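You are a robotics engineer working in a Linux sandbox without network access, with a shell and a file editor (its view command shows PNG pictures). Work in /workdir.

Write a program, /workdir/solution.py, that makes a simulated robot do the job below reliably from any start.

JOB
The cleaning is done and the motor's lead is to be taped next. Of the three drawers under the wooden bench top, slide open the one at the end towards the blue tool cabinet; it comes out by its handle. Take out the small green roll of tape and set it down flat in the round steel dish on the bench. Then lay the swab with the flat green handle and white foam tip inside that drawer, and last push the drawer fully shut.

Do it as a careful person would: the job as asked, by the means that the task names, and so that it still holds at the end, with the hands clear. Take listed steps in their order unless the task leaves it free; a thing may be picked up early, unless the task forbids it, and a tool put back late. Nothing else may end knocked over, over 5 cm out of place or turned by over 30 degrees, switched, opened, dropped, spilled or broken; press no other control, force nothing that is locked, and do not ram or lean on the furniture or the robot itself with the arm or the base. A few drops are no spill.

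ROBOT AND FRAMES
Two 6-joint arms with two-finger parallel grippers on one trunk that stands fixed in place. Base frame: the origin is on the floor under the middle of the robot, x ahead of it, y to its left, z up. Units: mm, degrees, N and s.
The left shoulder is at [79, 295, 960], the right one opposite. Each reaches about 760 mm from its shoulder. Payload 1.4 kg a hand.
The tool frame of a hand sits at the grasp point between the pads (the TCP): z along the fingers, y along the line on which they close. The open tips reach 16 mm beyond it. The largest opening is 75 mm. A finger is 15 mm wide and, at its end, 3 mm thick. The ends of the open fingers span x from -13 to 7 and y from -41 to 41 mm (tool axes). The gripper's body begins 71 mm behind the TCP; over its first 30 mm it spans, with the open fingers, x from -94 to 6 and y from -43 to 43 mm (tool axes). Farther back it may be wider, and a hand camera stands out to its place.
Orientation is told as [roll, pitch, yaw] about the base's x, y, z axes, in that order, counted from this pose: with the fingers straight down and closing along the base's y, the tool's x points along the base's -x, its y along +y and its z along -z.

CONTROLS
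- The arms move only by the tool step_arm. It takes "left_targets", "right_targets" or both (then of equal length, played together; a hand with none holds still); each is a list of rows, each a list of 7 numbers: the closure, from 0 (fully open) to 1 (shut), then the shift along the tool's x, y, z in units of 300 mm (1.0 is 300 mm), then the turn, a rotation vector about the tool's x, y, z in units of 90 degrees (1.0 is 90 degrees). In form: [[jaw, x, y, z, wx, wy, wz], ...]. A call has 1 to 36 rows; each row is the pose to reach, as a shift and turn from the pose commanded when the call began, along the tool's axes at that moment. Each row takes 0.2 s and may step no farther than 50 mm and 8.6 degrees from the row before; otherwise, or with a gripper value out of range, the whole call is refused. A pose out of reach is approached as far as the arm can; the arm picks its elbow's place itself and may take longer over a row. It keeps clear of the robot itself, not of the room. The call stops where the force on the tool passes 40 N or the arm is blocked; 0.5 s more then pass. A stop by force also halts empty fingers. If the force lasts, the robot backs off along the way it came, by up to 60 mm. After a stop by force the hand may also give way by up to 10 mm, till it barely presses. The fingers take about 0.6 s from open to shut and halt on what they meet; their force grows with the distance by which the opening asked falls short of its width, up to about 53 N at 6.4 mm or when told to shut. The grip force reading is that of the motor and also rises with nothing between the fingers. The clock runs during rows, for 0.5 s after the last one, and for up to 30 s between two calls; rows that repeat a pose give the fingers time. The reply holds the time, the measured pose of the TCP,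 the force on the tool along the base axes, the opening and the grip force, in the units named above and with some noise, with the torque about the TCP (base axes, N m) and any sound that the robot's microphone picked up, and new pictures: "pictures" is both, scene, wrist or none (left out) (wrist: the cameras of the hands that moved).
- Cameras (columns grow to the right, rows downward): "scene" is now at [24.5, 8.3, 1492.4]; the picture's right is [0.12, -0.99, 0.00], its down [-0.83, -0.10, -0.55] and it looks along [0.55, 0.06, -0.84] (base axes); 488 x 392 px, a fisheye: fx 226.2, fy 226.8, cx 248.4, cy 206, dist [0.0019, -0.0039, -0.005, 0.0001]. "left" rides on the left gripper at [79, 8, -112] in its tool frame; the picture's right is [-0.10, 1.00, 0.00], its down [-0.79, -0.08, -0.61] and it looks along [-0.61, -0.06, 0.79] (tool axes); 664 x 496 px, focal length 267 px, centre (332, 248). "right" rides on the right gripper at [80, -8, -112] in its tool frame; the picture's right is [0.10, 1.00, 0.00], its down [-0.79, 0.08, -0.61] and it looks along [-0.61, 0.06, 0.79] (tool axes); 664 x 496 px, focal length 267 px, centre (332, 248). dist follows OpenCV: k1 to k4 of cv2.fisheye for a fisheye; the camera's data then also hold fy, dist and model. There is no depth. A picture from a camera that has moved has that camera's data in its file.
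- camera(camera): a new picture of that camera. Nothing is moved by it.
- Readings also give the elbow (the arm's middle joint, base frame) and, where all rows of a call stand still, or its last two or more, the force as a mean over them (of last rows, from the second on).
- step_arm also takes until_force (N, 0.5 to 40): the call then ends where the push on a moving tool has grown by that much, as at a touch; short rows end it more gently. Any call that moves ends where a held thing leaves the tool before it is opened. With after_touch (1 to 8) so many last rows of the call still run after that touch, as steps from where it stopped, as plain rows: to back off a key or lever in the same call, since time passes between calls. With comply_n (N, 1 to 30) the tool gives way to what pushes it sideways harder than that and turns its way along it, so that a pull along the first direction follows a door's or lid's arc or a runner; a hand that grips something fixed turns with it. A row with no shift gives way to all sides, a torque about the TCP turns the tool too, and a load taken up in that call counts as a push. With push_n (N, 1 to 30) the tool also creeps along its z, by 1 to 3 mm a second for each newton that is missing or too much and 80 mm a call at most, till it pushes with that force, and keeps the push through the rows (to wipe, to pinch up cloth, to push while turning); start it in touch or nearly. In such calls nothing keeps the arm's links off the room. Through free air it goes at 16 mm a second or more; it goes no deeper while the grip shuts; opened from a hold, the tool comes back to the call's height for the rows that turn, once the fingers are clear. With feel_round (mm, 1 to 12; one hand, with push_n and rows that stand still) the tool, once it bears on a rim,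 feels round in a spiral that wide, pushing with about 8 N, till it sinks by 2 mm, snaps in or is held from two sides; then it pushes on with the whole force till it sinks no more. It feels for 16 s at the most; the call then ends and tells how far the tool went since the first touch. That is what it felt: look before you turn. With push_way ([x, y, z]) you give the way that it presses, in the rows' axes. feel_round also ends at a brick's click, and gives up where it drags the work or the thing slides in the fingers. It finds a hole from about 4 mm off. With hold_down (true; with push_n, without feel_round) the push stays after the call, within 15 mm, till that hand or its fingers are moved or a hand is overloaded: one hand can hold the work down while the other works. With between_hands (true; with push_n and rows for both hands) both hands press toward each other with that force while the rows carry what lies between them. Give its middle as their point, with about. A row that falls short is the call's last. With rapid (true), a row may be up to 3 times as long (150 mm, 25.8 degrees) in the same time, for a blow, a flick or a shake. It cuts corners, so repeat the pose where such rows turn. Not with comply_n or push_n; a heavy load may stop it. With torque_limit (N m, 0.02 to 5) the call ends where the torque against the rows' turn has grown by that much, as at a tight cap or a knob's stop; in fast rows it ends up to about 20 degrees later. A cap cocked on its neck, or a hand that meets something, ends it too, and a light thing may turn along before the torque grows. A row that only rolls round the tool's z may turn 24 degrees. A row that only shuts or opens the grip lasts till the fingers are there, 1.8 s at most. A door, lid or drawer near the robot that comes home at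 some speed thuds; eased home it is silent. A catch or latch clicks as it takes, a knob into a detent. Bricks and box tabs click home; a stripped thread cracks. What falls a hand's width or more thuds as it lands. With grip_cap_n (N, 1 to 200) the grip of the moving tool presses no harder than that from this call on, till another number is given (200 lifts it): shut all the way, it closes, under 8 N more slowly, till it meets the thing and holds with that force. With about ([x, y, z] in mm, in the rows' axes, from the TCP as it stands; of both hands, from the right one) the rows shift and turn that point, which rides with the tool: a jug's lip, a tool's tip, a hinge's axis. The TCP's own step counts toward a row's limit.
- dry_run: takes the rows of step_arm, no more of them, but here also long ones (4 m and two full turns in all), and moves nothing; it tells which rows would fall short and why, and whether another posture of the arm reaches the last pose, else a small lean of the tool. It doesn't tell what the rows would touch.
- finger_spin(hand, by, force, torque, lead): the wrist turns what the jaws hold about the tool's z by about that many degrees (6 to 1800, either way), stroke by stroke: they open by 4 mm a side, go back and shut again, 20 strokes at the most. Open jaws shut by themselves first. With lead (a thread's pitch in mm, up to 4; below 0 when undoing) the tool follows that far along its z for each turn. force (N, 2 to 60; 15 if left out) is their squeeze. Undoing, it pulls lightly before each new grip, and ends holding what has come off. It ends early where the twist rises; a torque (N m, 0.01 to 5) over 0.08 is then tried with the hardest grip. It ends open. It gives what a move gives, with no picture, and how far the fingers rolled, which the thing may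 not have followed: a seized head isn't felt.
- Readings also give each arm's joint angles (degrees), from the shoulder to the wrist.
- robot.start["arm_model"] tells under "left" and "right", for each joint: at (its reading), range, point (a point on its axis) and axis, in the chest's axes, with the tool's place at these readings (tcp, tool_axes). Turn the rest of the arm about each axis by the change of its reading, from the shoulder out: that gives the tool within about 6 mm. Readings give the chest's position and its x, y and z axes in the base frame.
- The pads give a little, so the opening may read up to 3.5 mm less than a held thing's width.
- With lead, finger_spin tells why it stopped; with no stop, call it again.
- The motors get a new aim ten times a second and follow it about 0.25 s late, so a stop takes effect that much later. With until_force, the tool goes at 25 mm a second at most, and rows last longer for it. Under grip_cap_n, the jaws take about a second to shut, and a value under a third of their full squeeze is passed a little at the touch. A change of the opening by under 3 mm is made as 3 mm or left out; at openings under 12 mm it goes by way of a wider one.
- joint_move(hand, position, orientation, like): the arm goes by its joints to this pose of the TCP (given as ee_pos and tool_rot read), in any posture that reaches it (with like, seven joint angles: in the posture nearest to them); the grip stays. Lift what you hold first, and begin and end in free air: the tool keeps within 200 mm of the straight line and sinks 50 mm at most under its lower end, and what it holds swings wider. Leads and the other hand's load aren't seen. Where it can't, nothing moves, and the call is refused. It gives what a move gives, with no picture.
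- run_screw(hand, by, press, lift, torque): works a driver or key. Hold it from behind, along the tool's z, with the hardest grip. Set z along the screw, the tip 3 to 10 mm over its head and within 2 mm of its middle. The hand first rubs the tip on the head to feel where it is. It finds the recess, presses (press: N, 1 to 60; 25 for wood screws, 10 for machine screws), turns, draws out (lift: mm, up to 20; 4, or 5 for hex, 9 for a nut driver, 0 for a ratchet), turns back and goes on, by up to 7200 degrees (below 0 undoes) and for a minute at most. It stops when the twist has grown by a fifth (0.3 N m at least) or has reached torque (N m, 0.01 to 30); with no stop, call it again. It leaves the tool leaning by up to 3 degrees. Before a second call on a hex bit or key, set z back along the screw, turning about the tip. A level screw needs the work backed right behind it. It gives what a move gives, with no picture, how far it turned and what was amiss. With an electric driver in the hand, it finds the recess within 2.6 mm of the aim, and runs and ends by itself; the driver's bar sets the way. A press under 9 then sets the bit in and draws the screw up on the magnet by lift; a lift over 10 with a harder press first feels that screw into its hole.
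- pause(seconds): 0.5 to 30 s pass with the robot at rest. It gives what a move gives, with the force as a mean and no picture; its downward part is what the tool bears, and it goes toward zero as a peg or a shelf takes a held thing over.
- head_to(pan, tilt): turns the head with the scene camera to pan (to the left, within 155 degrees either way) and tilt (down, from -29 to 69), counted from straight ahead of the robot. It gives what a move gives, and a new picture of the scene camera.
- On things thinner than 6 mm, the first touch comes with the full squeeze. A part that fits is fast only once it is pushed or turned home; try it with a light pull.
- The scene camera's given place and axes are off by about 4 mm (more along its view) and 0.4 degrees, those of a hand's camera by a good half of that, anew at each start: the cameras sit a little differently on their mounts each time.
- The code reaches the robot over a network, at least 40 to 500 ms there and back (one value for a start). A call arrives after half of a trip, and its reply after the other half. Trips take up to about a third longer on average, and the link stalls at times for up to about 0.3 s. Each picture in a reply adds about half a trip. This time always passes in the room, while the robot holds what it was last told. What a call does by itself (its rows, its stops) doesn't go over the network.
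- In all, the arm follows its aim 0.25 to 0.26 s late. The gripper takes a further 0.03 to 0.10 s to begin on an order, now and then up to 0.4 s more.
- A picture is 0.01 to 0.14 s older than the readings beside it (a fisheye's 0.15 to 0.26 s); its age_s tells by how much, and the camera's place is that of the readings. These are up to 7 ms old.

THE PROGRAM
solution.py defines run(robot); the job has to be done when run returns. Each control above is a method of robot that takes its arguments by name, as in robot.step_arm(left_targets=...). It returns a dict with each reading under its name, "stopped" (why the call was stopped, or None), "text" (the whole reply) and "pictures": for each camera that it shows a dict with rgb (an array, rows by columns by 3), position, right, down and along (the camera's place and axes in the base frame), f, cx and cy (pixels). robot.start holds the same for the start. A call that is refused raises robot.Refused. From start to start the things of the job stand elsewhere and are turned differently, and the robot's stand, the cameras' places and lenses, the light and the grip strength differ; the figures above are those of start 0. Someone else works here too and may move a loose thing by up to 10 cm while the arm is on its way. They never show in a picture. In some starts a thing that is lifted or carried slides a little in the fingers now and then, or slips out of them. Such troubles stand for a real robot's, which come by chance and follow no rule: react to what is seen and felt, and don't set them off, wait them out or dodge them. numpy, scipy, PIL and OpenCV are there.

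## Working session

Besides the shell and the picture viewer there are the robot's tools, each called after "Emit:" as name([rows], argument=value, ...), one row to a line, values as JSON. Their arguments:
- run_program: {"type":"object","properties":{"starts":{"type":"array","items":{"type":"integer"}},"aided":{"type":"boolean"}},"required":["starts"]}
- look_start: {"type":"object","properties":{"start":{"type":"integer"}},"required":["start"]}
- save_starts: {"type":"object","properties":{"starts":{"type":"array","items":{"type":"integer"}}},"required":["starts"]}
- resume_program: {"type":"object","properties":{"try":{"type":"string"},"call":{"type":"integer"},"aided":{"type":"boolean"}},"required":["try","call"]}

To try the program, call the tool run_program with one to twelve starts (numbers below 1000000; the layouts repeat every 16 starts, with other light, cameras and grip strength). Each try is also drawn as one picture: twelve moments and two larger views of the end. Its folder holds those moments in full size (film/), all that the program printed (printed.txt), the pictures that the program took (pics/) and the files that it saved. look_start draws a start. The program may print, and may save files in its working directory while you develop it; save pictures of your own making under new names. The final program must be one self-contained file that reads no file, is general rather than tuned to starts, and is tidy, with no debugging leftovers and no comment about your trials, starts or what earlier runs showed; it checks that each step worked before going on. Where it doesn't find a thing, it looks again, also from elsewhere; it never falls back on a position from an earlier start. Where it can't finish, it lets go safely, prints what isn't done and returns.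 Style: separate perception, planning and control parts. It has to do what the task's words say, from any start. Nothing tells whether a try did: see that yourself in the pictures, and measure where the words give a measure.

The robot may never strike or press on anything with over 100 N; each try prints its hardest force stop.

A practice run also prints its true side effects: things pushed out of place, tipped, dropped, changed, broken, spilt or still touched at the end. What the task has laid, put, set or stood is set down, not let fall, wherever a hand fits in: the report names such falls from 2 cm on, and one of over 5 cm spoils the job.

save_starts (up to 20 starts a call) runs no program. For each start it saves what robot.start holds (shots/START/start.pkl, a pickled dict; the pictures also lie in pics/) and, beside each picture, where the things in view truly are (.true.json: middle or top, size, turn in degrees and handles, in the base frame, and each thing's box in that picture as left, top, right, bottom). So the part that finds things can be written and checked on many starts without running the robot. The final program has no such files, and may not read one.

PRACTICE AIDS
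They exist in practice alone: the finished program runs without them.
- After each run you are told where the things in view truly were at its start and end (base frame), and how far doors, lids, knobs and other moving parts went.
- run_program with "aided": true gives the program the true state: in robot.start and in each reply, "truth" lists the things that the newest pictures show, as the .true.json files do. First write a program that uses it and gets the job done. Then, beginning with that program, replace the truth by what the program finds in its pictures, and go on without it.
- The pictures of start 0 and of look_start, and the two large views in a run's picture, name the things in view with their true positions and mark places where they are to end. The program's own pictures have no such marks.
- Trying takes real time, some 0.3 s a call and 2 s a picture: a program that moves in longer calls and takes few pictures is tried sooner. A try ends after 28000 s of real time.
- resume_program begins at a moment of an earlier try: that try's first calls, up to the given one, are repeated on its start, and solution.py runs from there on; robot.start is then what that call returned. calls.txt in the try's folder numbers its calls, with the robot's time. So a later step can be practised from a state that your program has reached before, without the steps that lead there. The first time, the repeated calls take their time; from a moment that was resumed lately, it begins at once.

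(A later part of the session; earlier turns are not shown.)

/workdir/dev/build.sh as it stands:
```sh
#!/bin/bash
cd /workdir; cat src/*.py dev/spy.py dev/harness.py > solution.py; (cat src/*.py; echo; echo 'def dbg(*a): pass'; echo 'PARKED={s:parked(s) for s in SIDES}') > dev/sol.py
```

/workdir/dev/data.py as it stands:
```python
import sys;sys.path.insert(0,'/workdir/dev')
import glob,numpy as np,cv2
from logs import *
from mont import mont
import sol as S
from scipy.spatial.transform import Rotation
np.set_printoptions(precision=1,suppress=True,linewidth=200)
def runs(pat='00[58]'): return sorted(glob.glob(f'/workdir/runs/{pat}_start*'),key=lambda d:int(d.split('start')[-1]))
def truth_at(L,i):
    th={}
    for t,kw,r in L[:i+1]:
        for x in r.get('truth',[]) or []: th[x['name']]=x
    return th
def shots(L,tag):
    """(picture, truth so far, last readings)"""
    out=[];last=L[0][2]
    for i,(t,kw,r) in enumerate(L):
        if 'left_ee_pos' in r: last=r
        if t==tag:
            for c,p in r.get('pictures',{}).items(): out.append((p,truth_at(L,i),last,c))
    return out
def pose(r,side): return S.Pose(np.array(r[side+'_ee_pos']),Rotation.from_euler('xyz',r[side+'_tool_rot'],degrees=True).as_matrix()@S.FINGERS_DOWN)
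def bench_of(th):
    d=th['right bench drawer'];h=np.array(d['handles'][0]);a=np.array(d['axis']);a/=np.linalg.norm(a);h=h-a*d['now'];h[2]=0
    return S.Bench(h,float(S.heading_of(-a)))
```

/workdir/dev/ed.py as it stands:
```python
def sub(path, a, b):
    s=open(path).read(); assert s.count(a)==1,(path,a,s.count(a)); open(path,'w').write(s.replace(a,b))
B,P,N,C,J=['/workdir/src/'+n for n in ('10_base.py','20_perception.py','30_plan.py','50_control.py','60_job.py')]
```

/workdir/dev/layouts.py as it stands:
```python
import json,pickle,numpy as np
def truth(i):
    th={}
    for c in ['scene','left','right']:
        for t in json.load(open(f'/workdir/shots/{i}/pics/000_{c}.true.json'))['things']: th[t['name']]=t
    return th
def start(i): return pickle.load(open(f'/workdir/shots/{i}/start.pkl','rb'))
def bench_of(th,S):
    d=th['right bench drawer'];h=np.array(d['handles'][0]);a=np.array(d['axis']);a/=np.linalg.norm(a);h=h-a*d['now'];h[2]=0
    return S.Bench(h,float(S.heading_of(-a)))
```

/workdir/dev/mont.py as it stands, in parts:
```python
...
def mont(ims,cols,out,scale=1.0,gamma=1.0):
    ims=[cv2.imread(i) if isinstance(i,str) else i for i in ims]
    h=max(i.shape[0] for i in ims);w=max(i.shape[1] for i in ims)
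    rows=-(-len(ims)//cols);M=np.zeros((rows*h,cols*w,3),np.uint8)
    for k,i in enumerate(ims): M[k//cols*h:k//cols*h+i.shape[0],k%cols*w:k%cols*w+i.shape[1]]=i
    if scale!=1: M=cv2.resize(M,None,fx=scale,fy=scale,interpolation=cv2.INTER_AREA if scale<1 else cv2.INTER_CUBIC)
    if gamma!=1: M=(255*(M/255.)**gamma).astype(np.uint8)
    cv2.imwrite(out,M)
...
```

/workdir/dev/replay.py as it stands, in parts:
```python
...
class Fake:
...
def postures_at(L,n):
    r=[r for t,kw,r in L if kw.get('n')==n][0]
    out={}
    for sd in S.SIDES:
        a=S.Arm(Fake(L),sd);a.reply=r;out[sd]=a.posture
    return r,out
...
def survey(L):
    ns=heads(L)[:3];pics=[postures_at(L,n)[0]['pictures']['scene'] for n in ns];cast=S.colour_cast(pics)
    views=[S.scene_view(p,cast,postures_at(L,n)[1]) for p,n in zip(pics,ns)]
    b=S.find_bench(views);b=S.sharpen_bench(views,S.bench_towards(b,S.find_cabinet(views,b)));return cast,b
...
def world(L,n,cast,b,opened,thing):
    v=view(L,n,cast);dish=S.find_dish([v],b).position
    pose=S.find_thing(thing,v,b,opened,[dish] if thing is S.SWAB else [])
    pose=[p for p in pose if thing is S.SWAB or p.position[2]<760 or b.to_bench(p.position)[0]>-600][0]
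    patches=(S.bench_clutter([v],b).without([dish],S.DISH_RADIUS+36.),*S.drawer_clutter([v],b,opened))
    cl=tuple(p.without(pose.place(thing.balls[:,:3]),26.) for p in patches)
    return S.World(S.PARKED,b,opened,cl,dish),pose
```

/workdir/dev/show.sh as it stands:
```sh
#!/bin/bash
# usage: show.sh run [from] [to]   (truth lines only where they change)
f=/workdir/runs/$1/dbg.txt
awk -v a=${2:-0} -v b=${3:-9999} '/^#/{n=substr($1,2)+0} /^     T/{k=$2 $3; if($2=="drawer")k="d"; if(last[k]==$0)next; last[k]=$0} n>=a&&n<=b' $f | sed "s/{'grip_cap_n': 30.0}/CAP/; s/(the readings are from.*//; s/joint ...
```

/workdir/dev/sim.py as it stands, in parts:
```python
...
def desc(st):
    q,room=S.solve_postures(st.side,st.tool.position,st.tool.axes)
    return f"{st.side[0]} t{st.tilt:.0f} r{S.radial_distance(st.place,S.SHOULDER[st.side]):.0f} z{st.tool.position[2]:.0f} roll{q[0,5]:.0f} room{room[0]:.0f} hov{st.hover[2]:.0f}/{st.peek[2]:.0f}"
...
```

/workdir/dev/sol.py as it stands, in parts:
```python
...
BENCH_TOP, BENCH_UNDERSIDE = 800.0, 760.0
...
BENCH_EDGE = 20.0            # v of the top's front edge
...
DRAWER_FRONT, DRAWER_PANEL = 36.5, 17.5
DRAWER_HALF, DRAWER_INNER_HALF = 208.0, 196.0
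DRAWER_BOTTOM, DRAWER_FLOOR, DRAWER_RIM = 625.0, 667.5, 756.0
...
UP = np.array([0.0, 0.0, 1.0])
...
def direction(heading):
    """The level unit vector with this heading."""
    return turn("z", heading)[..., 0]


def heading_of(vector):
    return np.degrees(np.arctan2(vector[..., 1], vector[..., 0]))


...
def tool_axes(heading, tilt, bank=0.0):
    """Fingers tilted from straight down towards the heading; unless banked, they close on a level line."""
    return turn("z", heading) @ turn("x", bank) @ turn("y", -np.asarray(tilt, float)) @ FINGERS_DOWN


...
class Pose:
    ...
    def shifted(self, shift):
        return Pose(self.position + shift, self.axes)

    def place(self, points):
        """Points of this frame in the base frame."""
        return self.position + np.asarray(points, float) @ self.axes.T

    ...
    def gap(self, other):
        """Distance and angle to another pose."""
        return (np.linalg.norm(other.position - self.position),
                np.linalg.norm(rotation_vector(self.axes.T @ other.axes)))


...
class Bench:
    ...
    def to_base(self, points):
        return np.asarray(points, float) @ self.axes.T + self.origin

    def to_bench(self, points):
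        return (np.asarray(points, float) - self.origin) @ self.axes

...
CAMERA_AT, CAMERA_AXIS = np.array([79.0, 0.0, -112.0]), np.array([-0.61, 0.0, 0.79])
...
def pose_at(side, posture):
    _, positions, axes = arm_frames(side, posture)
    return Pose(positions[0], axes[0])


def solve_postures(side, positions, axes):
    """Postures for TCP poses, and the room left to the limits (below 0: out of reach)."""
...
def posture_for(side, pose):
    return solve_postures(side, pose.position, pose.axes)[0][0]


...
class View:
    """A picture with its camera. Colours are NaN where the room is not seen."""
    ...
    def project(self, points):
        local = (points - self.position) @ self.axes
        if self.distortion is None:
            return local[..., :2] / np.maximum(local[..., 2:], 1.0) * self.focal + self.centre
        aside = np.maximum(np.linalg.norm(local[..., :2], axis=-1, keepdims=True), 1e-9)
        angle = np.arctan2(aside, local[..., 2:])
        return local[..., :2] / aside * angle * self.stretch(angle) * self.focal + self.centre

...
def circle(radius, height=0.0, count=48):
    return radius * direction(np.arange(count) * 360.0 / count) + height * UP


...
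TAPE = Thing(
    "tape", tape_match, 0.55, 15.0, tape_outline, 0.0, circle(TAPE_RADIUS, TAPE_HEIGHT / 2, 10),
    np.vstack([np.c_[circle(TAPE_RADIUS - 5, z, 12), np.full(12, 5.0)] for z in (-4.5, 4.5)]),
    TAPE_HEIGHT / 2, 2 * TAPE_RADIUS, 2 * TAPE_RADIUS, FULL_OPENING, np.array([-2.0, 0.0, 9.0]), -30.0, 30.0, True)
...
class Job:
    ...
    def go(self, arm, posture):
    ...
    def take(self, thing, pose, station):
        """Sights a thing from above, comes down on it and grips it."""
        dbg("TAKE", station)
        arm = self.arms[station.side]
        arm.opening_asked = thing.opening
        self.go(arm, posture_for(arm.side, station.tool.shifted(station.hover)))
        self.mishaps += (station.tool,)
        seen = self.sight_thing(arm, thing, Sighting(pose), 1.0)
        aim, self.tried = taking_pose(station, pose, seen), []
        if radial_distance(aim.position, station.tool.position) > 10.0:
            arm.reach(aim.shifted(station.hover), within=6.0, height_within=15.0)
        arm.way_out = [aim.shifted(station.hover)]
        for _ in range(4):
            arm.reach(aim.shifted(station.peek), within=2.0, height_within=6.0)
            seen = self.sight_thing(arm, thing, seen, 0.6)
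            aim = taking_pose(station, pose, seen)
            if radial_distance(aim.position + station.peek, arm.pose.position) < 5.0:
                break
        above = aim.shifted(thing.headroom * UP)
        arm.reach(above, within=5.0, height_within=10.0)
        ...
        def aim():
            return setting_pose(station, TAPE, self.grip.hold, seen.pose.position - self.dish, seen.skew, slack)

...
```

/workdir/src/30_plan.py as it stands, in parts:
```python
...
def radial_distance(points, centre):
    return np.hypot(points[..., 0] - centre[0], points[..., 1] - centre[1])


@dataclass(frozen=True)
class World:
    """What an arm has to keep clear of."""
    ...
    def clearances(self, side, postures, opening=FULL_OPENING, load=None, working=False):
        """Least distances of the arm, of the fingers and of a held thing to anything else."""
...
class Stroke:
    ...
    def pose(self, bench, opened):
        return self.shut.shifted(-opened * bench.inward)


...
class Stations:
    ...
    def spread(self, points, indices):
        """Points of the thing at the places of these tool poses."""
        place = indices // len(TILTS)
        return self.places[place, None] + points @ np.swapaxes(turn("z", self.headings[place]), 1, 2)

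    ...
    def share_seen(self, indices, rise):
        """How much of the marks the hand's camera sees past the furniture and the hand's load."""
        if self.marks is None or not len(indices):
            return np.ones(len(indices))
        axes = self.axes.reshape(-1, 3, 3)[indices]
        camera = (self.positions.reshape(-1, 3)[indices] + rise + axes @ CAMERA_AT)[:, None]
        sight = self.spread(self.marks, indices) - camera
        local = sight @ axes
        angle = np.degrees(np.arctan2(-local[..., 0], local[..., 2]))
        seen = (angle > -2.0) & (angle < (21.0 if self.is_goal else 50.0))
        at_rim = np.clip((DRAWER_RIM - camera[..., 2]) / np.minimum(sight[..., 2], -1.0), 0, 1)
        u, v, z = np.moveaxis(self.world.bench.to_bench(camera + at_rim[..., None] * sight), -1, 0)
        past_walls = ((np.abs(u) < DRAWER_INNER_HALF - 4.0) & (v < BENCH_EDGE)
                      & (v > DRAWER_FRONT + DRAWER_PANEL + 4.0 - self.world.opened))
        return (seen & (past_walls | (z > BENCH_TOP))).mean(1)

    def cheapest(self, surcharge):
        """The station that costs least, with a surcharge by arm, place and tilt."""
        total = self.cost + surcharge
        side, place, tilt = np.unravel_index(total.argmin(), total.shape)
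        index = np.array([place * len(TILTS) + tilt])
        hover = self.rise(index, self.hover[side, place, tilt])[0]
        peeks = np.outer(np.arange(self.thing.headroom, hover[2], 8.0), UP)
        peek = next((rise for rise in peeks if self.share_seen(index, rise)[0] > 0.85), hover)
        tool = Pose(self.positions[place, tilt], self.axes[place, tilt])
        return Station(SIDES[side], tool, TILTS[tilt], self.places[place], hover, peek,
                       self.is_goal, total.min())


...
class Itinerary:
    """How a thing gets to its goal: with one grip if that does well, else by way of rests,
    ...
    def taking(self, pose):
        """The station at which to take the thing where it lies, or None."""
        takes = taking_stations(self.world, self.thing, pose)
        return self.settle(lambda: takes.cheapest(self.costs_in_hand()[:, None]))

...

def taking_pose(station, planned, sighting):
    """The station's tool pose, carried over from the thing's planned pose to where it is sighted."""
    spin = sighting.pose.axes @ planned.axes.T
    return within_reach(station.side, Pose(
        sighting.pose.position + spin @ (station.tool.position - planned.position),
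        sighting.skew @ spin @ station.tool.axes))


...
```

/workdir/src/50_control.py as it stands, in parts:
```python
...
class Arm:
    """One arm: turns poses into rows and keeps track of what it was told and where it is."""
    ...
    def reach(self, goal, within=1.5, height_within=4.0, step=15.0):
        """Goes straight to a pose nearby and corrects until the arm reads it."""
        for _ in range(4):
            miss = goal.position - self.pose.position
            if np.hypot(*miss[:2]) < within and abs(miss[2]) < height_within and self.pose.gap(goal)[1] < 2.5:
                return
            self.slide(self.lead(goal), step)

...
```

```bash
cd /workdir/dev && cat vp.py && python3 vp.py 019_start119:46,49,68 019_start107:67 019_start135:80 019_start103:46 2>&1 | tail -3; cd ..; dev/show.sh 019_start107 58 70 | grep -v "T swab\|T dish" | cut -c1-190;  dev/show.sh 019_start135 70 86 | grep -v "T swab\|T dish" | cut -c1-190
```

```text
"""usage: vp.py run:n ...  -> v.png montage of the pictures of these calls"""
from data import *
ims=[]
for a in sys.argv[1:]:
    d,ns=a.split(':');L=log('/workdir/runs/'+d)
    for n in ns.split(','):
        for t,kw,r in L:
            if kw.get('n')==int(n):
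                for p in r['pictures'].values():
                    im=cv2.resize((255*(bgr(p)/255.)**.8).astype(np.uint8),(664,496));cv2.putText(im,f'{d}#{n}',(5,20),0,0.6,(0,255,255));ims.append(im)
mont(ims,min(3,len(ims)),'/workdir/v.png',1.0 if len(ims)<3 else .9)
#58 t=169.2 r n=7 p=[-123.9 -520.3 1007.5] F=[3.8 2.9 -2.5] o=72.8 g=0.0   
#59 head_to {'pan': 2.6312597932963038 'tilt': 55.0} 
OPENED 295.43
LOCATED tape [ 452.  -124.6  809.5] 0.0 [ 670.6 -133.4  800. ]
TAKE right t40.0 h30 [ 445.6 -128.2  816.1] hov[-13.6  -7.9  70. ] peek34 goal=False q=[ 22.8  22.4 125.4  -7.6   4.6  -5.6]
#60 t=180.3 r n=24 p=[453.6 -237.0 894.9] F=[2.8 -0.5 0.3] o=72.8 g=0.1   
#61 t=182.2 r n=4 p=[437.8 -132.3 898.7] F=[-1.1 -1.0 1.3] o=72.8 g=0.1   
#62 camera {'camera': 'right'} 
   fit tape_outline 0.62 0.94 [ 0.6 -0.4 -0.4  0.6 -0.3 -0.7  0.   0.   0. ]
SEEN tape [ 461.4 -132.   813.3] -0.0 [ 2.  -1.3 -1.6]
#63 t=186.1 r n=2 p=[440.5 -143.7 888.1] F=[1.7 0.9 1.9] o=72.8 g=0.1   
#64 t=187.6 r n=3 p=[456.7 -132.3 857.1] F=[-4.5 -1.8 1.1] o=72.8 g=0.1   
     T tape [446.0 -207.0 809.0] 114.0 0
#65 t=188.8 r n=1 p=[457.1 -134.0 854.1] F=[1.8 1.4 1.4] o=72.8 g=0.0   
#66 t=190.0 r n=1 p=[454.7 -136.3 853.3] F=[3.9 2.3 -1.4] o=72.8 g=0.0   
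#67 camera {'camera': 'right'} 
   fit tape_outline 0.03 0.09 [-0.3  0.9 -1.  -0.5 -1.6 -0.1  0.   0.   0. ]
   fit tape_outline 0.03 0.09 [-0.1  0.  -1.3  0.6 -1.2 -0.3  1.2 -0.3  0. ]
SETBACK the tape is not where it was
#68 t=194.5 r n=4 p=[444.8 -143.6 895.6] F=[1.7 2.1 -1.7] o=72.8 g=0.0   
#69 t=203.1 r n=25 p=[-57.0 -557.2 978.0] F=[2.6 6.7 -2.7] o=72.8 g=0.0   
#70 t=204.7 r n=3 p=[-121.5 -517.2 1002.8] F=[2.8 2.6 -2.3] o=72.8 g=0.1   
#70 t=191.8 r n=7 p=[535.7 -101.0 810.2] F=[9.1 6.1 -1.2] o=73.1 g=0.1   
#71 t=202.6 r n=32 p=[-120.9 -517.0 1001.9] F=[4.1 2.7 -4.3] o=73.1 g=0.1   
#72 head_to {'pan': 10.430928574023872 'tilt': 55.0} 
OPENED 327.86
LOCATED tape [ 537.7 -104.3  677. ] 0.0 [692.  356.7 800. ]
TAKE left t35.0 h-60 [534.3 -98.4 684.1] hov[  0.   0. 110.] peek34 goal=False q=[-38.   85.   36.1  25.9 -12.4  18.3]
#73 t=211.7 l n=28 p=[546.6 271.1 938.7] F=[-5.0 0.9 -1.3] o=74.9 g=0.0   
#74 t=215.2 l n=14 p=[541.6 -102.3 820.6] F=[3.3 -2.0 1.7] o=74.9 g=0.0   
#75 camera {'camera': 'left'} 
   fit tape_outline 0.8 0.99 [-0.7  0.3 -0.1 -0.1  0.3  0.3  0.   0.  -0. ]
SEEN tape [ 535.8 -101.6  682. ] 0.0 [-2.3  1.2 -0.3]
#76 t=219.4 l n=7 p=[532.7 -93.1 720.9] F=[-4.1 3.1 2.8] o=74.9 g=0.0   
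     T tape [596.0 -128.0 677.0] -57.0 0
#77 t=220.4 l n=1 p=[530.9 -98.8 724.4] F=[-11.8 9.9 3.5] o=74.9 g=0.0   
#78 t=221.4 l n=1 p=[528.5 -91.3 715.1] F=[2.8 -2.0 0.4] o=74.9 g=0.2   
#79 t=222.8 l n=3 p=[531.2 -96.2 723.3] F=[-4.6 3.9 -1.3] o=74.9 g=0.0   
#80 camera {'camera': 'left'} 
   fit tape_outline 0.12 0.25 [-1.8 -1.   1.4  1.1  1.4  0.5  0.   0.   0. ]
   fit tape_outline 0.17 0.31 [-0.  -0.4  1.4  1.1  1.4  0.8  1.2  0.6  0. ]
SETBACK the tape is not where it was
#81 t=226.8 l n=6 p=[535.9 -95.1 805.2] F=[3.8 -2.7 -1.8] o=74.9 g=0.1   
#82 t=234.8 l n=35 p=[49.4 649.9 992.3] F=[0.7 6.9 3.7] o=74.9 g=0.0   
#83 t=237.1 l n=7 p=[-123.2 518.6 1002.2] F=[-3.0 4.3 1.9] o=74.9 g=0.0   
#84 head_to {'pan': 10.430928574023872 'tilt': 55.0} 
OPENED 327.86
LOCATED tape [ 597.  -127.2  677. ] 0.0 [692.  356.8 800. ]
TAKE right t30.0 h-30 [ 591.6 -124.1  684.4] hov[ 0.  0. 70.] peek34 goal=False q=[ 21.9  76.   51.9  32.4 -23.2  47.9]
#85 t=256.1 r n=36 p=[600.7 -117.7 777.8] F=[-7.6 -4.1 0.6] o=73.1 g=0.1   
#86 camera {'camera': 'right'} 
   fit tape_outline 0.76 0.96 [-0.1  1.2  0.1 -0.1 -0.5  0.7  0.   0.   0. ]
SEEN tape [ 596.3 -132.2  671.4] 0.0 [-0.3  4.   0.2]
```

View /workdir/v.png

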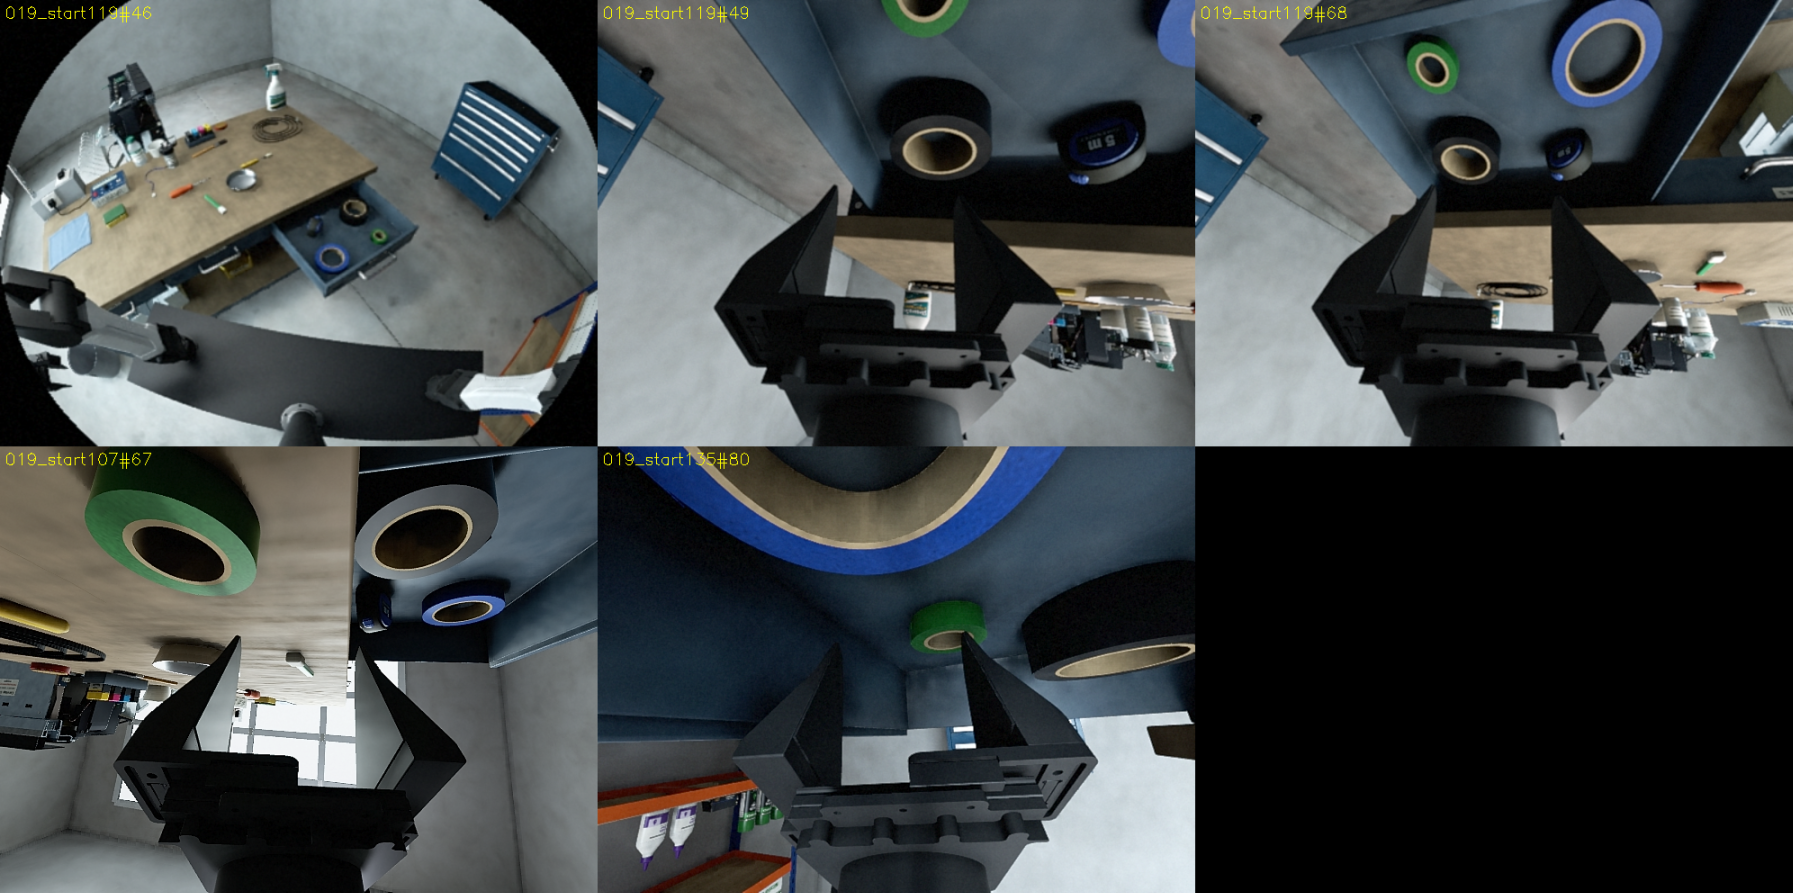

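```bash
cd /workdir; dev/show.sh 019_start103 30 50 | grep -v "T swab\|T dish\|  fit" | cut -c1-190; echo; dev/show.sh 019_start137 54 66 | grep -v "T swab\|T dish\|  fit" | cut -c1-220; echo; dev/show.sh 019_start136 30 43 | grep -v "T swab\|T dish\|  fit" | cut -c1-220
```

```text
#30 t=96.3 r n=8 p=[492.9 -147.0 705.1] F=[-4.3 -0.3 3.7] o=45.2 g=0.0 {'until_force': 16.0}  
#31 t=99.2 r n=3 p=[492.4 -147.9 700.6] F=[-1.6 -0.9 1.0] o=9.1 g=29.2 CAP  
     T drawer 284.8
#32 t=100.6 r n=3 p=[467.2 -175.7 701.4] F=[1.8 3.1 0.0] o=9.1 g=29.9   
     T drawer 321.2
     T tape [617.0 -166.0 677.0] -43.0 0
#33 t=101.5 r n=1 p=[467.2 -175.4 701.4] F=[-1.0 0.6 2.0] o=9.1 g=30.1   
#34 t=103.1 r n=3 p=[467.3 -175.3 701.4] F=[-0.7 0.3 0.8] o=44.1 g=0.2 CAP  
#35 t=104.6 r n=4 p=[453.4 -208.9 722.7] F=[2.5 0.5 -3.5] o=44.1 g=0.0   
#36 t=113.7 r n=31 p=[-118.7 -516.5 1002.9] F=[3.9 3.2 -2.7] o=44.1 g=0.0   
#37 head_to {'pan': 10.079161894296789 'tilt': 55.0} 
OPENED 320.83
LOCATED tape [ 614.  -174.3  677. ] 0.0 [689.7 349.1 800. ]
TAKE right t35.0 h-45 [ 609.2 -169.5  684.1] hov[ 0.  0. 90.] peek34 goal=False q=[ 18.8  79.3  46.1  37.4 -31.   59. ]
#38 t=131.7 r n=33 p=[614.9 -165.9 793.8] F=[-8.7 -3.0 0.6] o=75.0 g=0.0   
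#39 camera {'camera': 'right'} 
SEEN tape [ 618.  -169.6  672.9] 0.0 [0.  3.5 1. ]
#40 t=135.8 r n=6 p=[617.3 -164.7 719.1] F=[6.6 3.2 0.1] o=75.0 g=0.1   
#41 t=136.7 r n=1 p=[611.6 -163.6 713.1] F=[2.7 1.3 -2.4] o=75.0 g=0.2   
#42 t=137.6 r n=1 p=[614.9 -164.6 715.7] F=[-2.1 -0.9 0.3] o=75.0 g=0.0   
#43 camera {'camera': 'right'} 
SEEN tape [ 620.5 -169.7  673.6] 0.0 [0.3 3.8 1.2]
#44 t=140.0 r n=3 p=[622.5 -163.2 701.4] F=[-3.9 -0.2 3.1] o=75.0 g=0.0   
#45 t=141.1 r n=1 p=[618.7 -164.0 693.2] F=[3.2 2.1 -3.2] o=74.9 g=0.1   
     T drawer 322.2
     T tape [617.0 -167.0 677.0] -43.0 0
#46 t=142.1 r n=1 p=[620.6 -161.2 696.2] F=[-4.5 -1.8 2.0] o=75.0 g=0.1   
#47 t=143.2 r n=2 p=[623.7 -164.0 697.8] F=[-9.1 -3.1 5.9] o=75.0 g=0.0   
     T tape [617.0 -168.0 678.0] -43.0 0
OFFSET 17.1 [12.9 -7.3 20.2]
SETBACK the fingers came down beside the tape
#48 t=144.8 r n=4 p=[612.6 -167.6 711.0] F=[9.7 3.9 -4.1] o=75.0 g=0.1   
     T drawer 322.5
     T tape [617.0 -168.0 677.0] -43.0 0
#49 t=146.7 r n=6 p=[621.2 -162.1 783.6] F=[8.0 2.6 -2.4] o=75.0 g=0.1   
#50 t=156.7 r n=33 p=[-121.0 -520.1 1004.9] F=[4.5 2.8 -2.0] o=75.0 g=0.0   

#54 camera {'camera': 'left'} 
SEEN tape [540.1 142.2 817.1] -0.0 [ 1.2 -3.6 -2.6]
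#55 t=147.9 l n=3 p=[531.2 145.8 833.7] F=[-2.4 0.1 2.1] o=75.0 g=0.0   
#56 t=149.0 l n=1 p=[532.0 142.6 827.0] F=[-0.2 -0.2 3.3] o=75.0 g=0.0   
#57 t=150.1 l n=1 p=[534.3 145.1 825.1] F=[-2.8 0.4 5.1] o=75.0 g=0.0   
#58 t=151.2 l n=1 p=[534.7 142.7 824.8] F=[-8.1 2.0 7.1] o=75.0 g=0.0   
#59 t=152.6 l n=2 p=[535.2 142.6 824.2] F=[-1.6 0.3 9.6] o=75.0 g=0.1   
OFFSET 0.99 [1.8 0.9 8.4]
#60 t=153.9 l n=2 p=[535.5 142.8 826.2] F=[2.5 -0.4 0.1] o=75.0 g=0.0   
#61 t=156.4 l n=3 p=[535.7 142.8 826.2] F=[0.6 0.0 1.5] o=60.3 g=26.1 CAP  
     T tape [540.0 148.0 810.0] -64.0 0
#62 t=158.1 l n=4 p=[534.4 145.1 859.4] F=[1.8 0.4 -3.8] o=60.3 g=25.7   
     T tape [538.0 149.0 842.0] -64.0 1
#63 t=159.5 l n=3 p=[514.3 148.4 891.7] F=[4.6 -0.9 -1.0] o=60.3 g=26.3   
     T tape [519.0 154.0 874.0] -64.0 1
PUT left t50.0 h0 [723.1 170.1 817. ] hov[-18.8   0.   70. ] peek66 goal=True q=[-13.   73.   38.   19.8   9.9  -8.4]
#64 t=162.7 l n=11 p=[635.3 156.9 912.5] F=[0.8 -0.3 0.6] o=18.3 g=0.1  stopped in row 6 (left hand): the held thing left the tool; the commanded pose is now the measured one ['stopped in row 6 (left 
     T tape [596.0 172.0 809.0] -47.0 0
SETBACK the left arm was stopped on its way
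#65 t=170.9 l n=36 p=[-124.7 520.3 1002.9] F=[-1.7 3.2 1.1] o=20.1 g=0.0   
#66 head_to {'pan': -0.9602732698413952 'tilt': 55.0} 
OPENED 305.53
LOCATED tape [602.9 177.3 809.5] 0.0 [731.2 170.  800. ]
TAKE left t40.0 h-15 [595.8 179.2 816.1] hov[-15.2   4.1  70. ] peek34 goal=False q=[-12.4  44.8  87.    8.2  -1.7   2. ]

#30 t=81.0 r n=1 p=[320.4 12.2 718.7] F=[-5.5 -5.2 3.3] o=75.0 g=0.1   
#31 t=82.1 r n=2 p=[324.2 16.8 723.3] F=[3.4 2.0 -4.5] o=75.0 g=0.0   
#32 camera {'camera': 'right'} 
SEEN tape [326.3  13.4 680.5] -0.0 [ 4.2 -2.  -0.5]
#33 t=84.6 r n=3 p=[329.0 16.5 703.4] F=[-4.1 -3.5 3.6] o=75.0 g=0.2   
#34 t=85.7 r n=2 p=[324.4 12.8 695.5] F=[1.2 2.3 0.3] o=75.0 g=0.0   
#35 t=86.7 r n=2 p=[329.4 19.5 689.6] F=[-4.5 -4.2 2.7] o=75.0 g=0.1   
#36 t=87.7 r n=2 p=[331.3 18.1 688.4] F=[4.3 5.1 5.8] o=74.9 g=0.2   
#37 t=88.8 r n=2 p=[329.3 20.1 688.0] F=[3.8 2.3 9.3] o=74.9 g=0.1   
OFFSET -1.5 [ 1.2 -7.4  7.4]
#38 t=89.8 r n=2 p=[329.7 20.1 689.6] F=[-0.8 -0.6 0.0] o=75.0 g=0.0   
#39 t=91.8 r n=3 p=[329.5 19.9 689.7] F=[-1.3 -2.7 1.0] o=59.6 g=28.2 CAP  
     T tape [331.0 9.0 678.0] -144.0 0
#40 t=93.1 r n=3 p=[322.8 11.3 722.3] F=[0.5 0.8 -1.2] o=59.6 g=28.2   
     T tape [323.0 1.0 710.0] -144.0 1
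#41 t=95.3 r n=3 p=[325.4 15.9 763.0] F=[-1.2 -0.7 -1.1] o=25.2 g=0.1  stopped in row 3 (right hand): the held thing left the tool; the commanded pose is now the measured one ['stopped in row 3 (right
     T tape [320.0 -8.0 677.0] -148.0 0
SETBACK the right arm was stopped on its way
#42 t=105.2 r n=34 p=[-122.8 -518.7 1001.1] F=[3.3 2.8 -2.8] o=25.1 g=0.1   
#43 head_to {'pan': -5.581970150124547 'tilt': 55.0} 
OPENED 299.78
LOCATED tape [317.6  -9.1 677. ] 0.0 [ 768.7 -203.5  800. ]
TAKE right t0.0 h-15 [315.7  -8.6 686. ] hov[ 0.  0. 70.] peek34 goal=False q=[43.2 55.2 95.5 29.3  0.  58.2]
```

```bash
cd /workdir && cat > /tmp/e5.py <<'EOF'
import sys; sys.path.insert(0,'/workdir/dev')
from ed import *
s=open(N).read()
a=s.index('        """How much of the marks the hand\'s camera sees past');b=s.index('    def cheapest')
s=s[:a]+'''        """How much of the marks the hand's camera sees; at the goal, the load hides the farther part."""
        if self.marks is None or not len(indices):
            return np.ones(len(indices))
        return share_in_sight(self.world, self.spread(self.marks, indices),
                              self.positions.reshape(-1, 3)[indices] + rise,
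                              self.axes.reshape(-1, 3, 3)[indices], -2.0, 21.0 if self.is_goal else 50.0)

'''+s[b:]
open(N,'w').write(s)
sub(N,'''@dataclass(frozen=True)
class Station:''','''def share_in_sight(world, marks, positions, axes, least, most):
    """How much of the marks a hand's camera sees past the drawer's walls, between angles to the fingers."""
    camera = (positions + axes @ CAMERA_AT)[:, None]
    sight_lines = marks - camera
    local = sight_lines @ axes
    angle = np.degrees(np.arctan2(-local[..., 0], local[..., 2]))
    at_rim = np.clip((DRAWER_RIM - camera[..., 2]) / np.minimum(sight_lines[..., 2], -1.0), 0, 1)
    u, v, z = np.moveaxis(world.bench.to_bench(camera + at_rim[..., None] * sight_lines), -1, 0)
    past_walls = ((np.abs(u) < DRAWER_INNER_HALF - 4.0) & (v < BENCH_EDGE)
                  & (v > DRAWER_FRONT + DRAWER_PANEL + 4.0 - world.opened))
    return ((angle > least) & (angle < most) & (past_walls | (z > BENCH_TOP))).mean(1)


@dataclass(frozen=True)
class Station:''')
sub(N,'''def taking_pose(''','''def first_look(world, station, thing, pose):
    """A posture at or near a station's hover in which the thing lies well inside the hand's picture."""
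    back, up, nod = np.array(list(product((0, 20, 40, 60), (0, 25, 50), (0, 10, 20))), float).T
    heading = heading_of(station.tool.axes[:, 1]) - 90.0
    positions = station.tool.position + station.hover - np.outer(back, direction(heading)) + np.outer(up, UP)
    axes = tool_axes(heading, station.tilt - nod)
    postures, room = solve_postures(station.side, positions, axes)
    clear = (room > 6.0) & (np.min(world.clearances(station.side, postures, thing.opening), 0) > 22.0)
    seen = share_in_sight(world, pose.place(thing.marks), positions, axes, 6.0, 45.0)
    cost = 0.03 * (back + up) + 0.08 * nod - 10.0 * seen
    return postures[np.where(clear | (back + up + nod == 0), cost, np.inf).argmin()]


def taking_pose(''')
sub(J,'''        self.go(arm, posture_for(arm.side, station.tool.shifted(station.hover)))
''','''        self.go(arm, first_look(self.world, station, thing, pose))
''')
sub(J,'''        if radial_distance(aim.position, station.tool.position) > 10.0:
            arm.reach(aim.shifted(station.hover), within=6.0, height_within=15.0)
''','''        arm.reach(aim.shifted(station.hover), within=8.0, height_within=20.0)
''')
EOF
python3 /tmp/e5.py && dev/build.sh && cat > dev/t19.py <<'EOF'
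from replay import *
from sim import desc
for run,n,op in (('019_start119',46,319.5),('019_start103',37,320.8),('019_start135',72,327.9),('019_start136',43,299.8),('019_start137',66,305.5)):
    L=log('/workdir/runs/'+run);cast,b=survey(L)
    W,P=world(L,n,cast,b,op,S.TAPE);I=S.Itinerary(W,S.TAPE);t=I.taking(P)
    q=S.first_look(W,t,S.TAPE,P);p=S.pose_at(t.side,q)
    print(run,desc(t),t.cost,(p.position-t.tool.position-t.hover).round(),p.gap(t.tool)[1],S.share_in_sight(W,P.place(S.TAPE.marks),p.position[None],p.axes[None],6,45))
EOF
cd dev; OMP_NUM_THREADS=1 python3 t19.py
```

```text
019_start119 r t25 r592 z685 roll-15 room8 hov110/110 128.16859135024004 [0. 0. 0.] 4.177732632587802e-14 [0.7]
019_start103 r t35 r568 z684 roll59 room20 hov90/34 81.25928113201354 [-14.  14.  -0.] 6.131224851942139e-15 [1.]
019_start135 l t35 r626 z684 roll18 room10 hov110/34 22.42649773248632 [-20.  35.   0.] 2.4519001025233252e-14 [1.]
019_start136 r t0 r389 z686 roll58 room113 hov70/34 64.61953235725751 [0. 0. 0.] 7.182881157869584e-15 [1.]
019_start137 l t40 r557 z816 roll2 room102 hov70/34 29.420690230219602 [0. 0. 0.] 4.901156460443918e-15 [1.]
```

```bash
cd /workdir && cat > dev/t20.py <<'EOF'
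from replay import *
from sim import desc
from itertools import product
run,n,op='019_start119',46,319.5
L=log('/workdir/runs/'+run);cast,b=survey(L)
W,P=world(L,n,cast,b,op,S.TAPE);I=S.Itinerary(W,S.TAPE);station=I.taking(P);thing=S.TAPE
print(b.to_bench(P.position),b.heading)
back, up, nod = np.array(list(product((0, 20, 40, 60), (0, 25, 50), (0, 10, 20))), float).T
heading = S.heading_of(station.tool.axes[:, 1]) - 90.0
positions = station.tool.position + station.hover - np.outer(back, S.direction(heading)) + np.outer(up, S.UP)
axes = S.tool_axes(heading, station.tilt - nod)
postures, room = S.solve_postures(station.side, positions, axes)
cl=np.min(W.clearances(station.side, postures, thing.opening), 0)
s1=S.share_in_sight(W, P.place(thing.marks), positions, axes, 6.0, 45.0);s2=S.share_in_sight(W, P.place(thing.marks), positions, axes, -90.0, 90.0)
print(np.c_[back,up,nod,room,cl,s1,s2].round(1))
r,q=postures_at(L,49);a=S.Arm(Fake(L),'right');a.reply=r;print(a.pose.position,np.degrees(np.arccos(-a.pose.axes[2,2])))
v=S.View(r['pictures']['right']);print(v.project(P.position),v.project(np.array([621,-163,677.])),a.pose.axes.T@(v.position-a.pose.position),a.pose.axes.T@v.axes,v.focal,v.centre,v.colours.shape)
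EOF
cd dev; OMP_NUM_THREADS=1 python3 t20.py
```

```text
[  91.4 -201.8  677. ] 46.0
[[  0.    0.    0.    4.2  53.2   0.7   0.7]
 [  0.    0.   10.  -36.7  23.1   1.    1. ]
 [  0.    0.   20.  -77.3  12.6   1.    1. ]
 [  0.   25.    0.    0.1  67.9   0.5   0.9]
 [  0.   25.   10.  -40.8  41.7   0.8   1. ]
 [  0.   25.   20.  -81.1  33.8   1.    1. ]
 [  0.   50.    0.   -5.2  84.1   0.4   1. ]
 [  0.   50.   10.  -46.   62.5   0.7   1. ]
 [  0.   50.   20.  -85.9  54.5   1.    1. ]
 [ 20.    0.    0.   23.   36.9   0.6   0.6]
 [ 20.    0.   10.  -17.8  23.3   0.8   0.8]
 [ 20.    0.   20.  -58.2  14.8   1.    1. ]
 [ 20.   25.    0.   18.7  55.9   0.7   0.7]
 [ 20.   25.   10.  -22.   44.1   0.9   0.9]
 [ 20.   25.   20.  -62.1  36.7   1.    1. ]
 [ 20.   50.    0.   13.3  77.8   0.6   0.8]
 [ 20.   50.   10.  -27.4  66.1   1.    1. ]
 [ 20.   50.   20.  -67.1  58.    1.    1. ]
 [ 40.    0.    0.   41.7  24.8   0.4   0.4]
 [ 40.    0.   10.    1.1  23.8   0.6   0.6]
 [ 40.    0.   20.  -39.2  17.2   0.8   0.8]
 [ 40.   25.    0.   37.3  48.7   0.6   0.6]
 [ 40.   25.   10.   -3.3  47.1   0.7   0.7]
 [ 40.   25.   20.  -43.2  39.8   1.    1. ]
 [ 40.   50.    0.   31.6  73.3   0.7   0.7]
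 [ 40.   50.   10.   -8.9  70.2   0.8   0.8]
 [ 40.   50.   20.  -48.4  61.8   1.    1. ]
 [ 60.    0.    0.   60.3  22.5   0.3   0.3]
 [ 60.    0.   10.   19.9  22.4   0.5   0.5]
 [ 60.    0.   20.  -20.2  19.8   0.7   0.7]
 [ 60.   25.    0.   55.7  47.5   0.5   0.5]
 [ 60.   25.   10.   15.3  47.4   0.6   0.6]
 [ 60.   25.   20.  -24.4  43.1   0.8   0.8]
 [ 60.   50.    0.   49.8  72.3   0.6   0.6]
 [ 60.   50.   10.    9.5  72.4   0.7   0.7]
 [ 60.   50.   20.  -29.7  65.8   0.9   0.9]]Traceback (most recent call last):
  File "/workdir/dev/t20.py", line 16, in <module>
    r,q=postures_at(L,49);a=S.Arm(Fake(L),'right');a.reply=r;print(a.pose.position,np.degrees(np.arccos(-a.pose.axes[2,2])))
        ~~~~~~~~~~~^^^^^^
  File "/workdir/dev/replay.py", line 11, in postures_at
    a=S.Arm(Fake(L),sd);a.reply=r;out[sd]=a.posture
                                          ^^^^^^^^^
  File "/workdir/dev/sol.py", line 1692, in posture
    return posture_for(self.side, self.pose)
                                  ^^^^^^^^^
  File "/workdir/dev/sol.py", line 1687, in pose
    angles = Rotation.from_euler("xyz", self.reading("tool_rot"), degrees=True)
                                        ~~~~~~~~~~~~^^^^^^^^^^^^
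  File "/workdir/dev/sol.py", line 1683, in reading
    return self.reply[f"{self.side}_{name}"]
           ~~~~~~~~~~^^^^^^^^^^^^^^^^^^^^^^^
KeyError: 'left_tool_rot'
```

```bash
cd /workdir/dev && sed -i 's/^print(np.c_.*//; s/r,q=postures_at(L,49);a=S.Arm(Fake(L),.right.);a.reply=r;/a=S.Arm(Fake(L),"right");a.reply=postures_at(L,48)[0];r=[r for t,kw,r in L if kw.get("n")==49][0];/' t20.py && OMP_NUM_THREADS=1 python3 t20.py; ./show.sh 019_start119 150 156 | cut -c1-150
```

```text
[  91.4 -201.8  677. ] 46.0
[ 631.6 -155.5  800.6] 25.50164656812718
[335.8 100. ] [338.4  79.7] [  82.4   -7.6 -109.7] [[ 0.1 -0.8 -0.6]
 [ 1.   0.1  0.1]
 [-0.  -0.6  0.8]] [266.9 266.9] [332. 248.] (496, 664, 3)
#150 camera {'camera': 'left'} 
LOCATED tape [ 637.5 -157.9  677. ] 0.0 [705.  368.7 800. ]
#151 t=509.4 l n=30 p=[-120.8 519.1 1001.0] F=[-1.8 3.3 1.5] o=43.9 g=0.0   
TAKE right t25.0 h30 [ 632.6 -160.7  684.6] hov[  0.   0. 110.] peek110 goal=False q=[ 12.8  86.8  29.2  40.    7.2 -15.7]
#152 t=522.2 r n=26 p=[457.9 -205.8 923.9] F=[-2.7 -1.3 0.3] o=74.6 g=0.0   
#153 t=524.7 r n=9 p=[629.3 -159.6 798.9] F=[-0.4 0.7 0.9] o=74.6 g=0.1   
#154 camera {'camera': 'right'} 
   fit tape_outline 0.02 0.08 [-1.1  2.1  0.2 -0.9 -0.2 -0.6  0.   0.   0. ]
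   fit tape_outline 0.05 0.13 [-0.3  1.   0.2 -1.2 -0.1 -1.   0.6 -1.2  0. ]
SETBACK the tape is not where it was
#155 t=536.5 r n=31 p=[-54.4 -566.9 1008.7] F=[1.8 3.2 -1.6] o=74.6 g=0.1   
#156 t=537.7 r n=3 p=[-119.8 -519.6 1002.7] F=[4.0 4.8 -3.8] o=74.6 g=0.0   
```

```bash
cd /workdir/dev && cat > t21.py <<'EOF'
from replay import *
L=log('/workdir/runs/019_start119');ims=[]
b=bench_of(next(truth_at(L,i) for i in range(len(L)) if 'right bench drawer' in truth_at(L,i)))
for n in (49,55,68):
    r=[r for t,kw,r in L if kw.get("n")==n][0];p=r['pictures']['right'];v=S.View(p);im=(255*(bgr(p)/255.)**.6).astype(np.uint8).copy()
    for c,rad,h in (([621,-163,667.5],31,19),(b.to_base([99,258-316.5,667.5]),57,48),(b.to_base([-101,138-316.5,667.5]),56,25)):
        for q in v.project(np.array(c)+S.circle(rad,h)): cv2.circle(im,tuple(q.astype(int).tolist()),1,(0,0,255),-1)
    for q in v.project(b.to_base(np.outer(np.linspace(-300,300,60),[1,0,0])+[0,20,800])): cv2.circle(im,tuple(q.astype(int).tolist()),1,(0,255,255),-1)
    ims.append(im);print(p.get('age_s'),r['text'][:600])
mont(ims,3,'/workdir/v.png',.9)
print(postures_at(L,48)[0]['text'])
EOF
python3 t21.py
```

```text
0.044 taken
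0.048 taken
0.025 taken
time_s: 135.9
left_ee_pos: [-123.2, 516.9, 1006.9]
left_tool_rot: [0.2, -5.9, 129.8]
left_wrist_force: [-0.6, 2.1, 0.9]
left_ft_torque: [-0.04, 0.01, 0.01]
left_opening: 43.9
left_finger_force: 0.0
left_joint angles: [-130.0, 7.0, 0.0, 90.3, 76.8, 90.1, -0.3]
left_elbow: [26.2, 340.0, 1222.0]
right_ee_pos: [631.6, -155.5, 800.6]
right_tool_rot: [-0.3, -25.5, 29.9]
right_wrist_force: [9.8, 3.4, 0.1]
right_ft_torque: [-0.05, 0.11, -0.08]
right_opening: 74.6
right_finger_force: 0.2
right_joint angles: [13.4, 75.8, 0.0, 25.3, 54.3, 83.3, -15.0]
right_elbow: [328.0, -235.8, 1025.0]
right joints allow a turn about the tool's z of: [130.0, -100.0]
chest position: [0.2, 0.0, 960.1]
chest axes: [[1.0, 0.0, 0.0], [0.0, 1.0, 0.0], [0.0, 0.0, 1.0]]
head pan, tilt: [10.4, 54.9]
```

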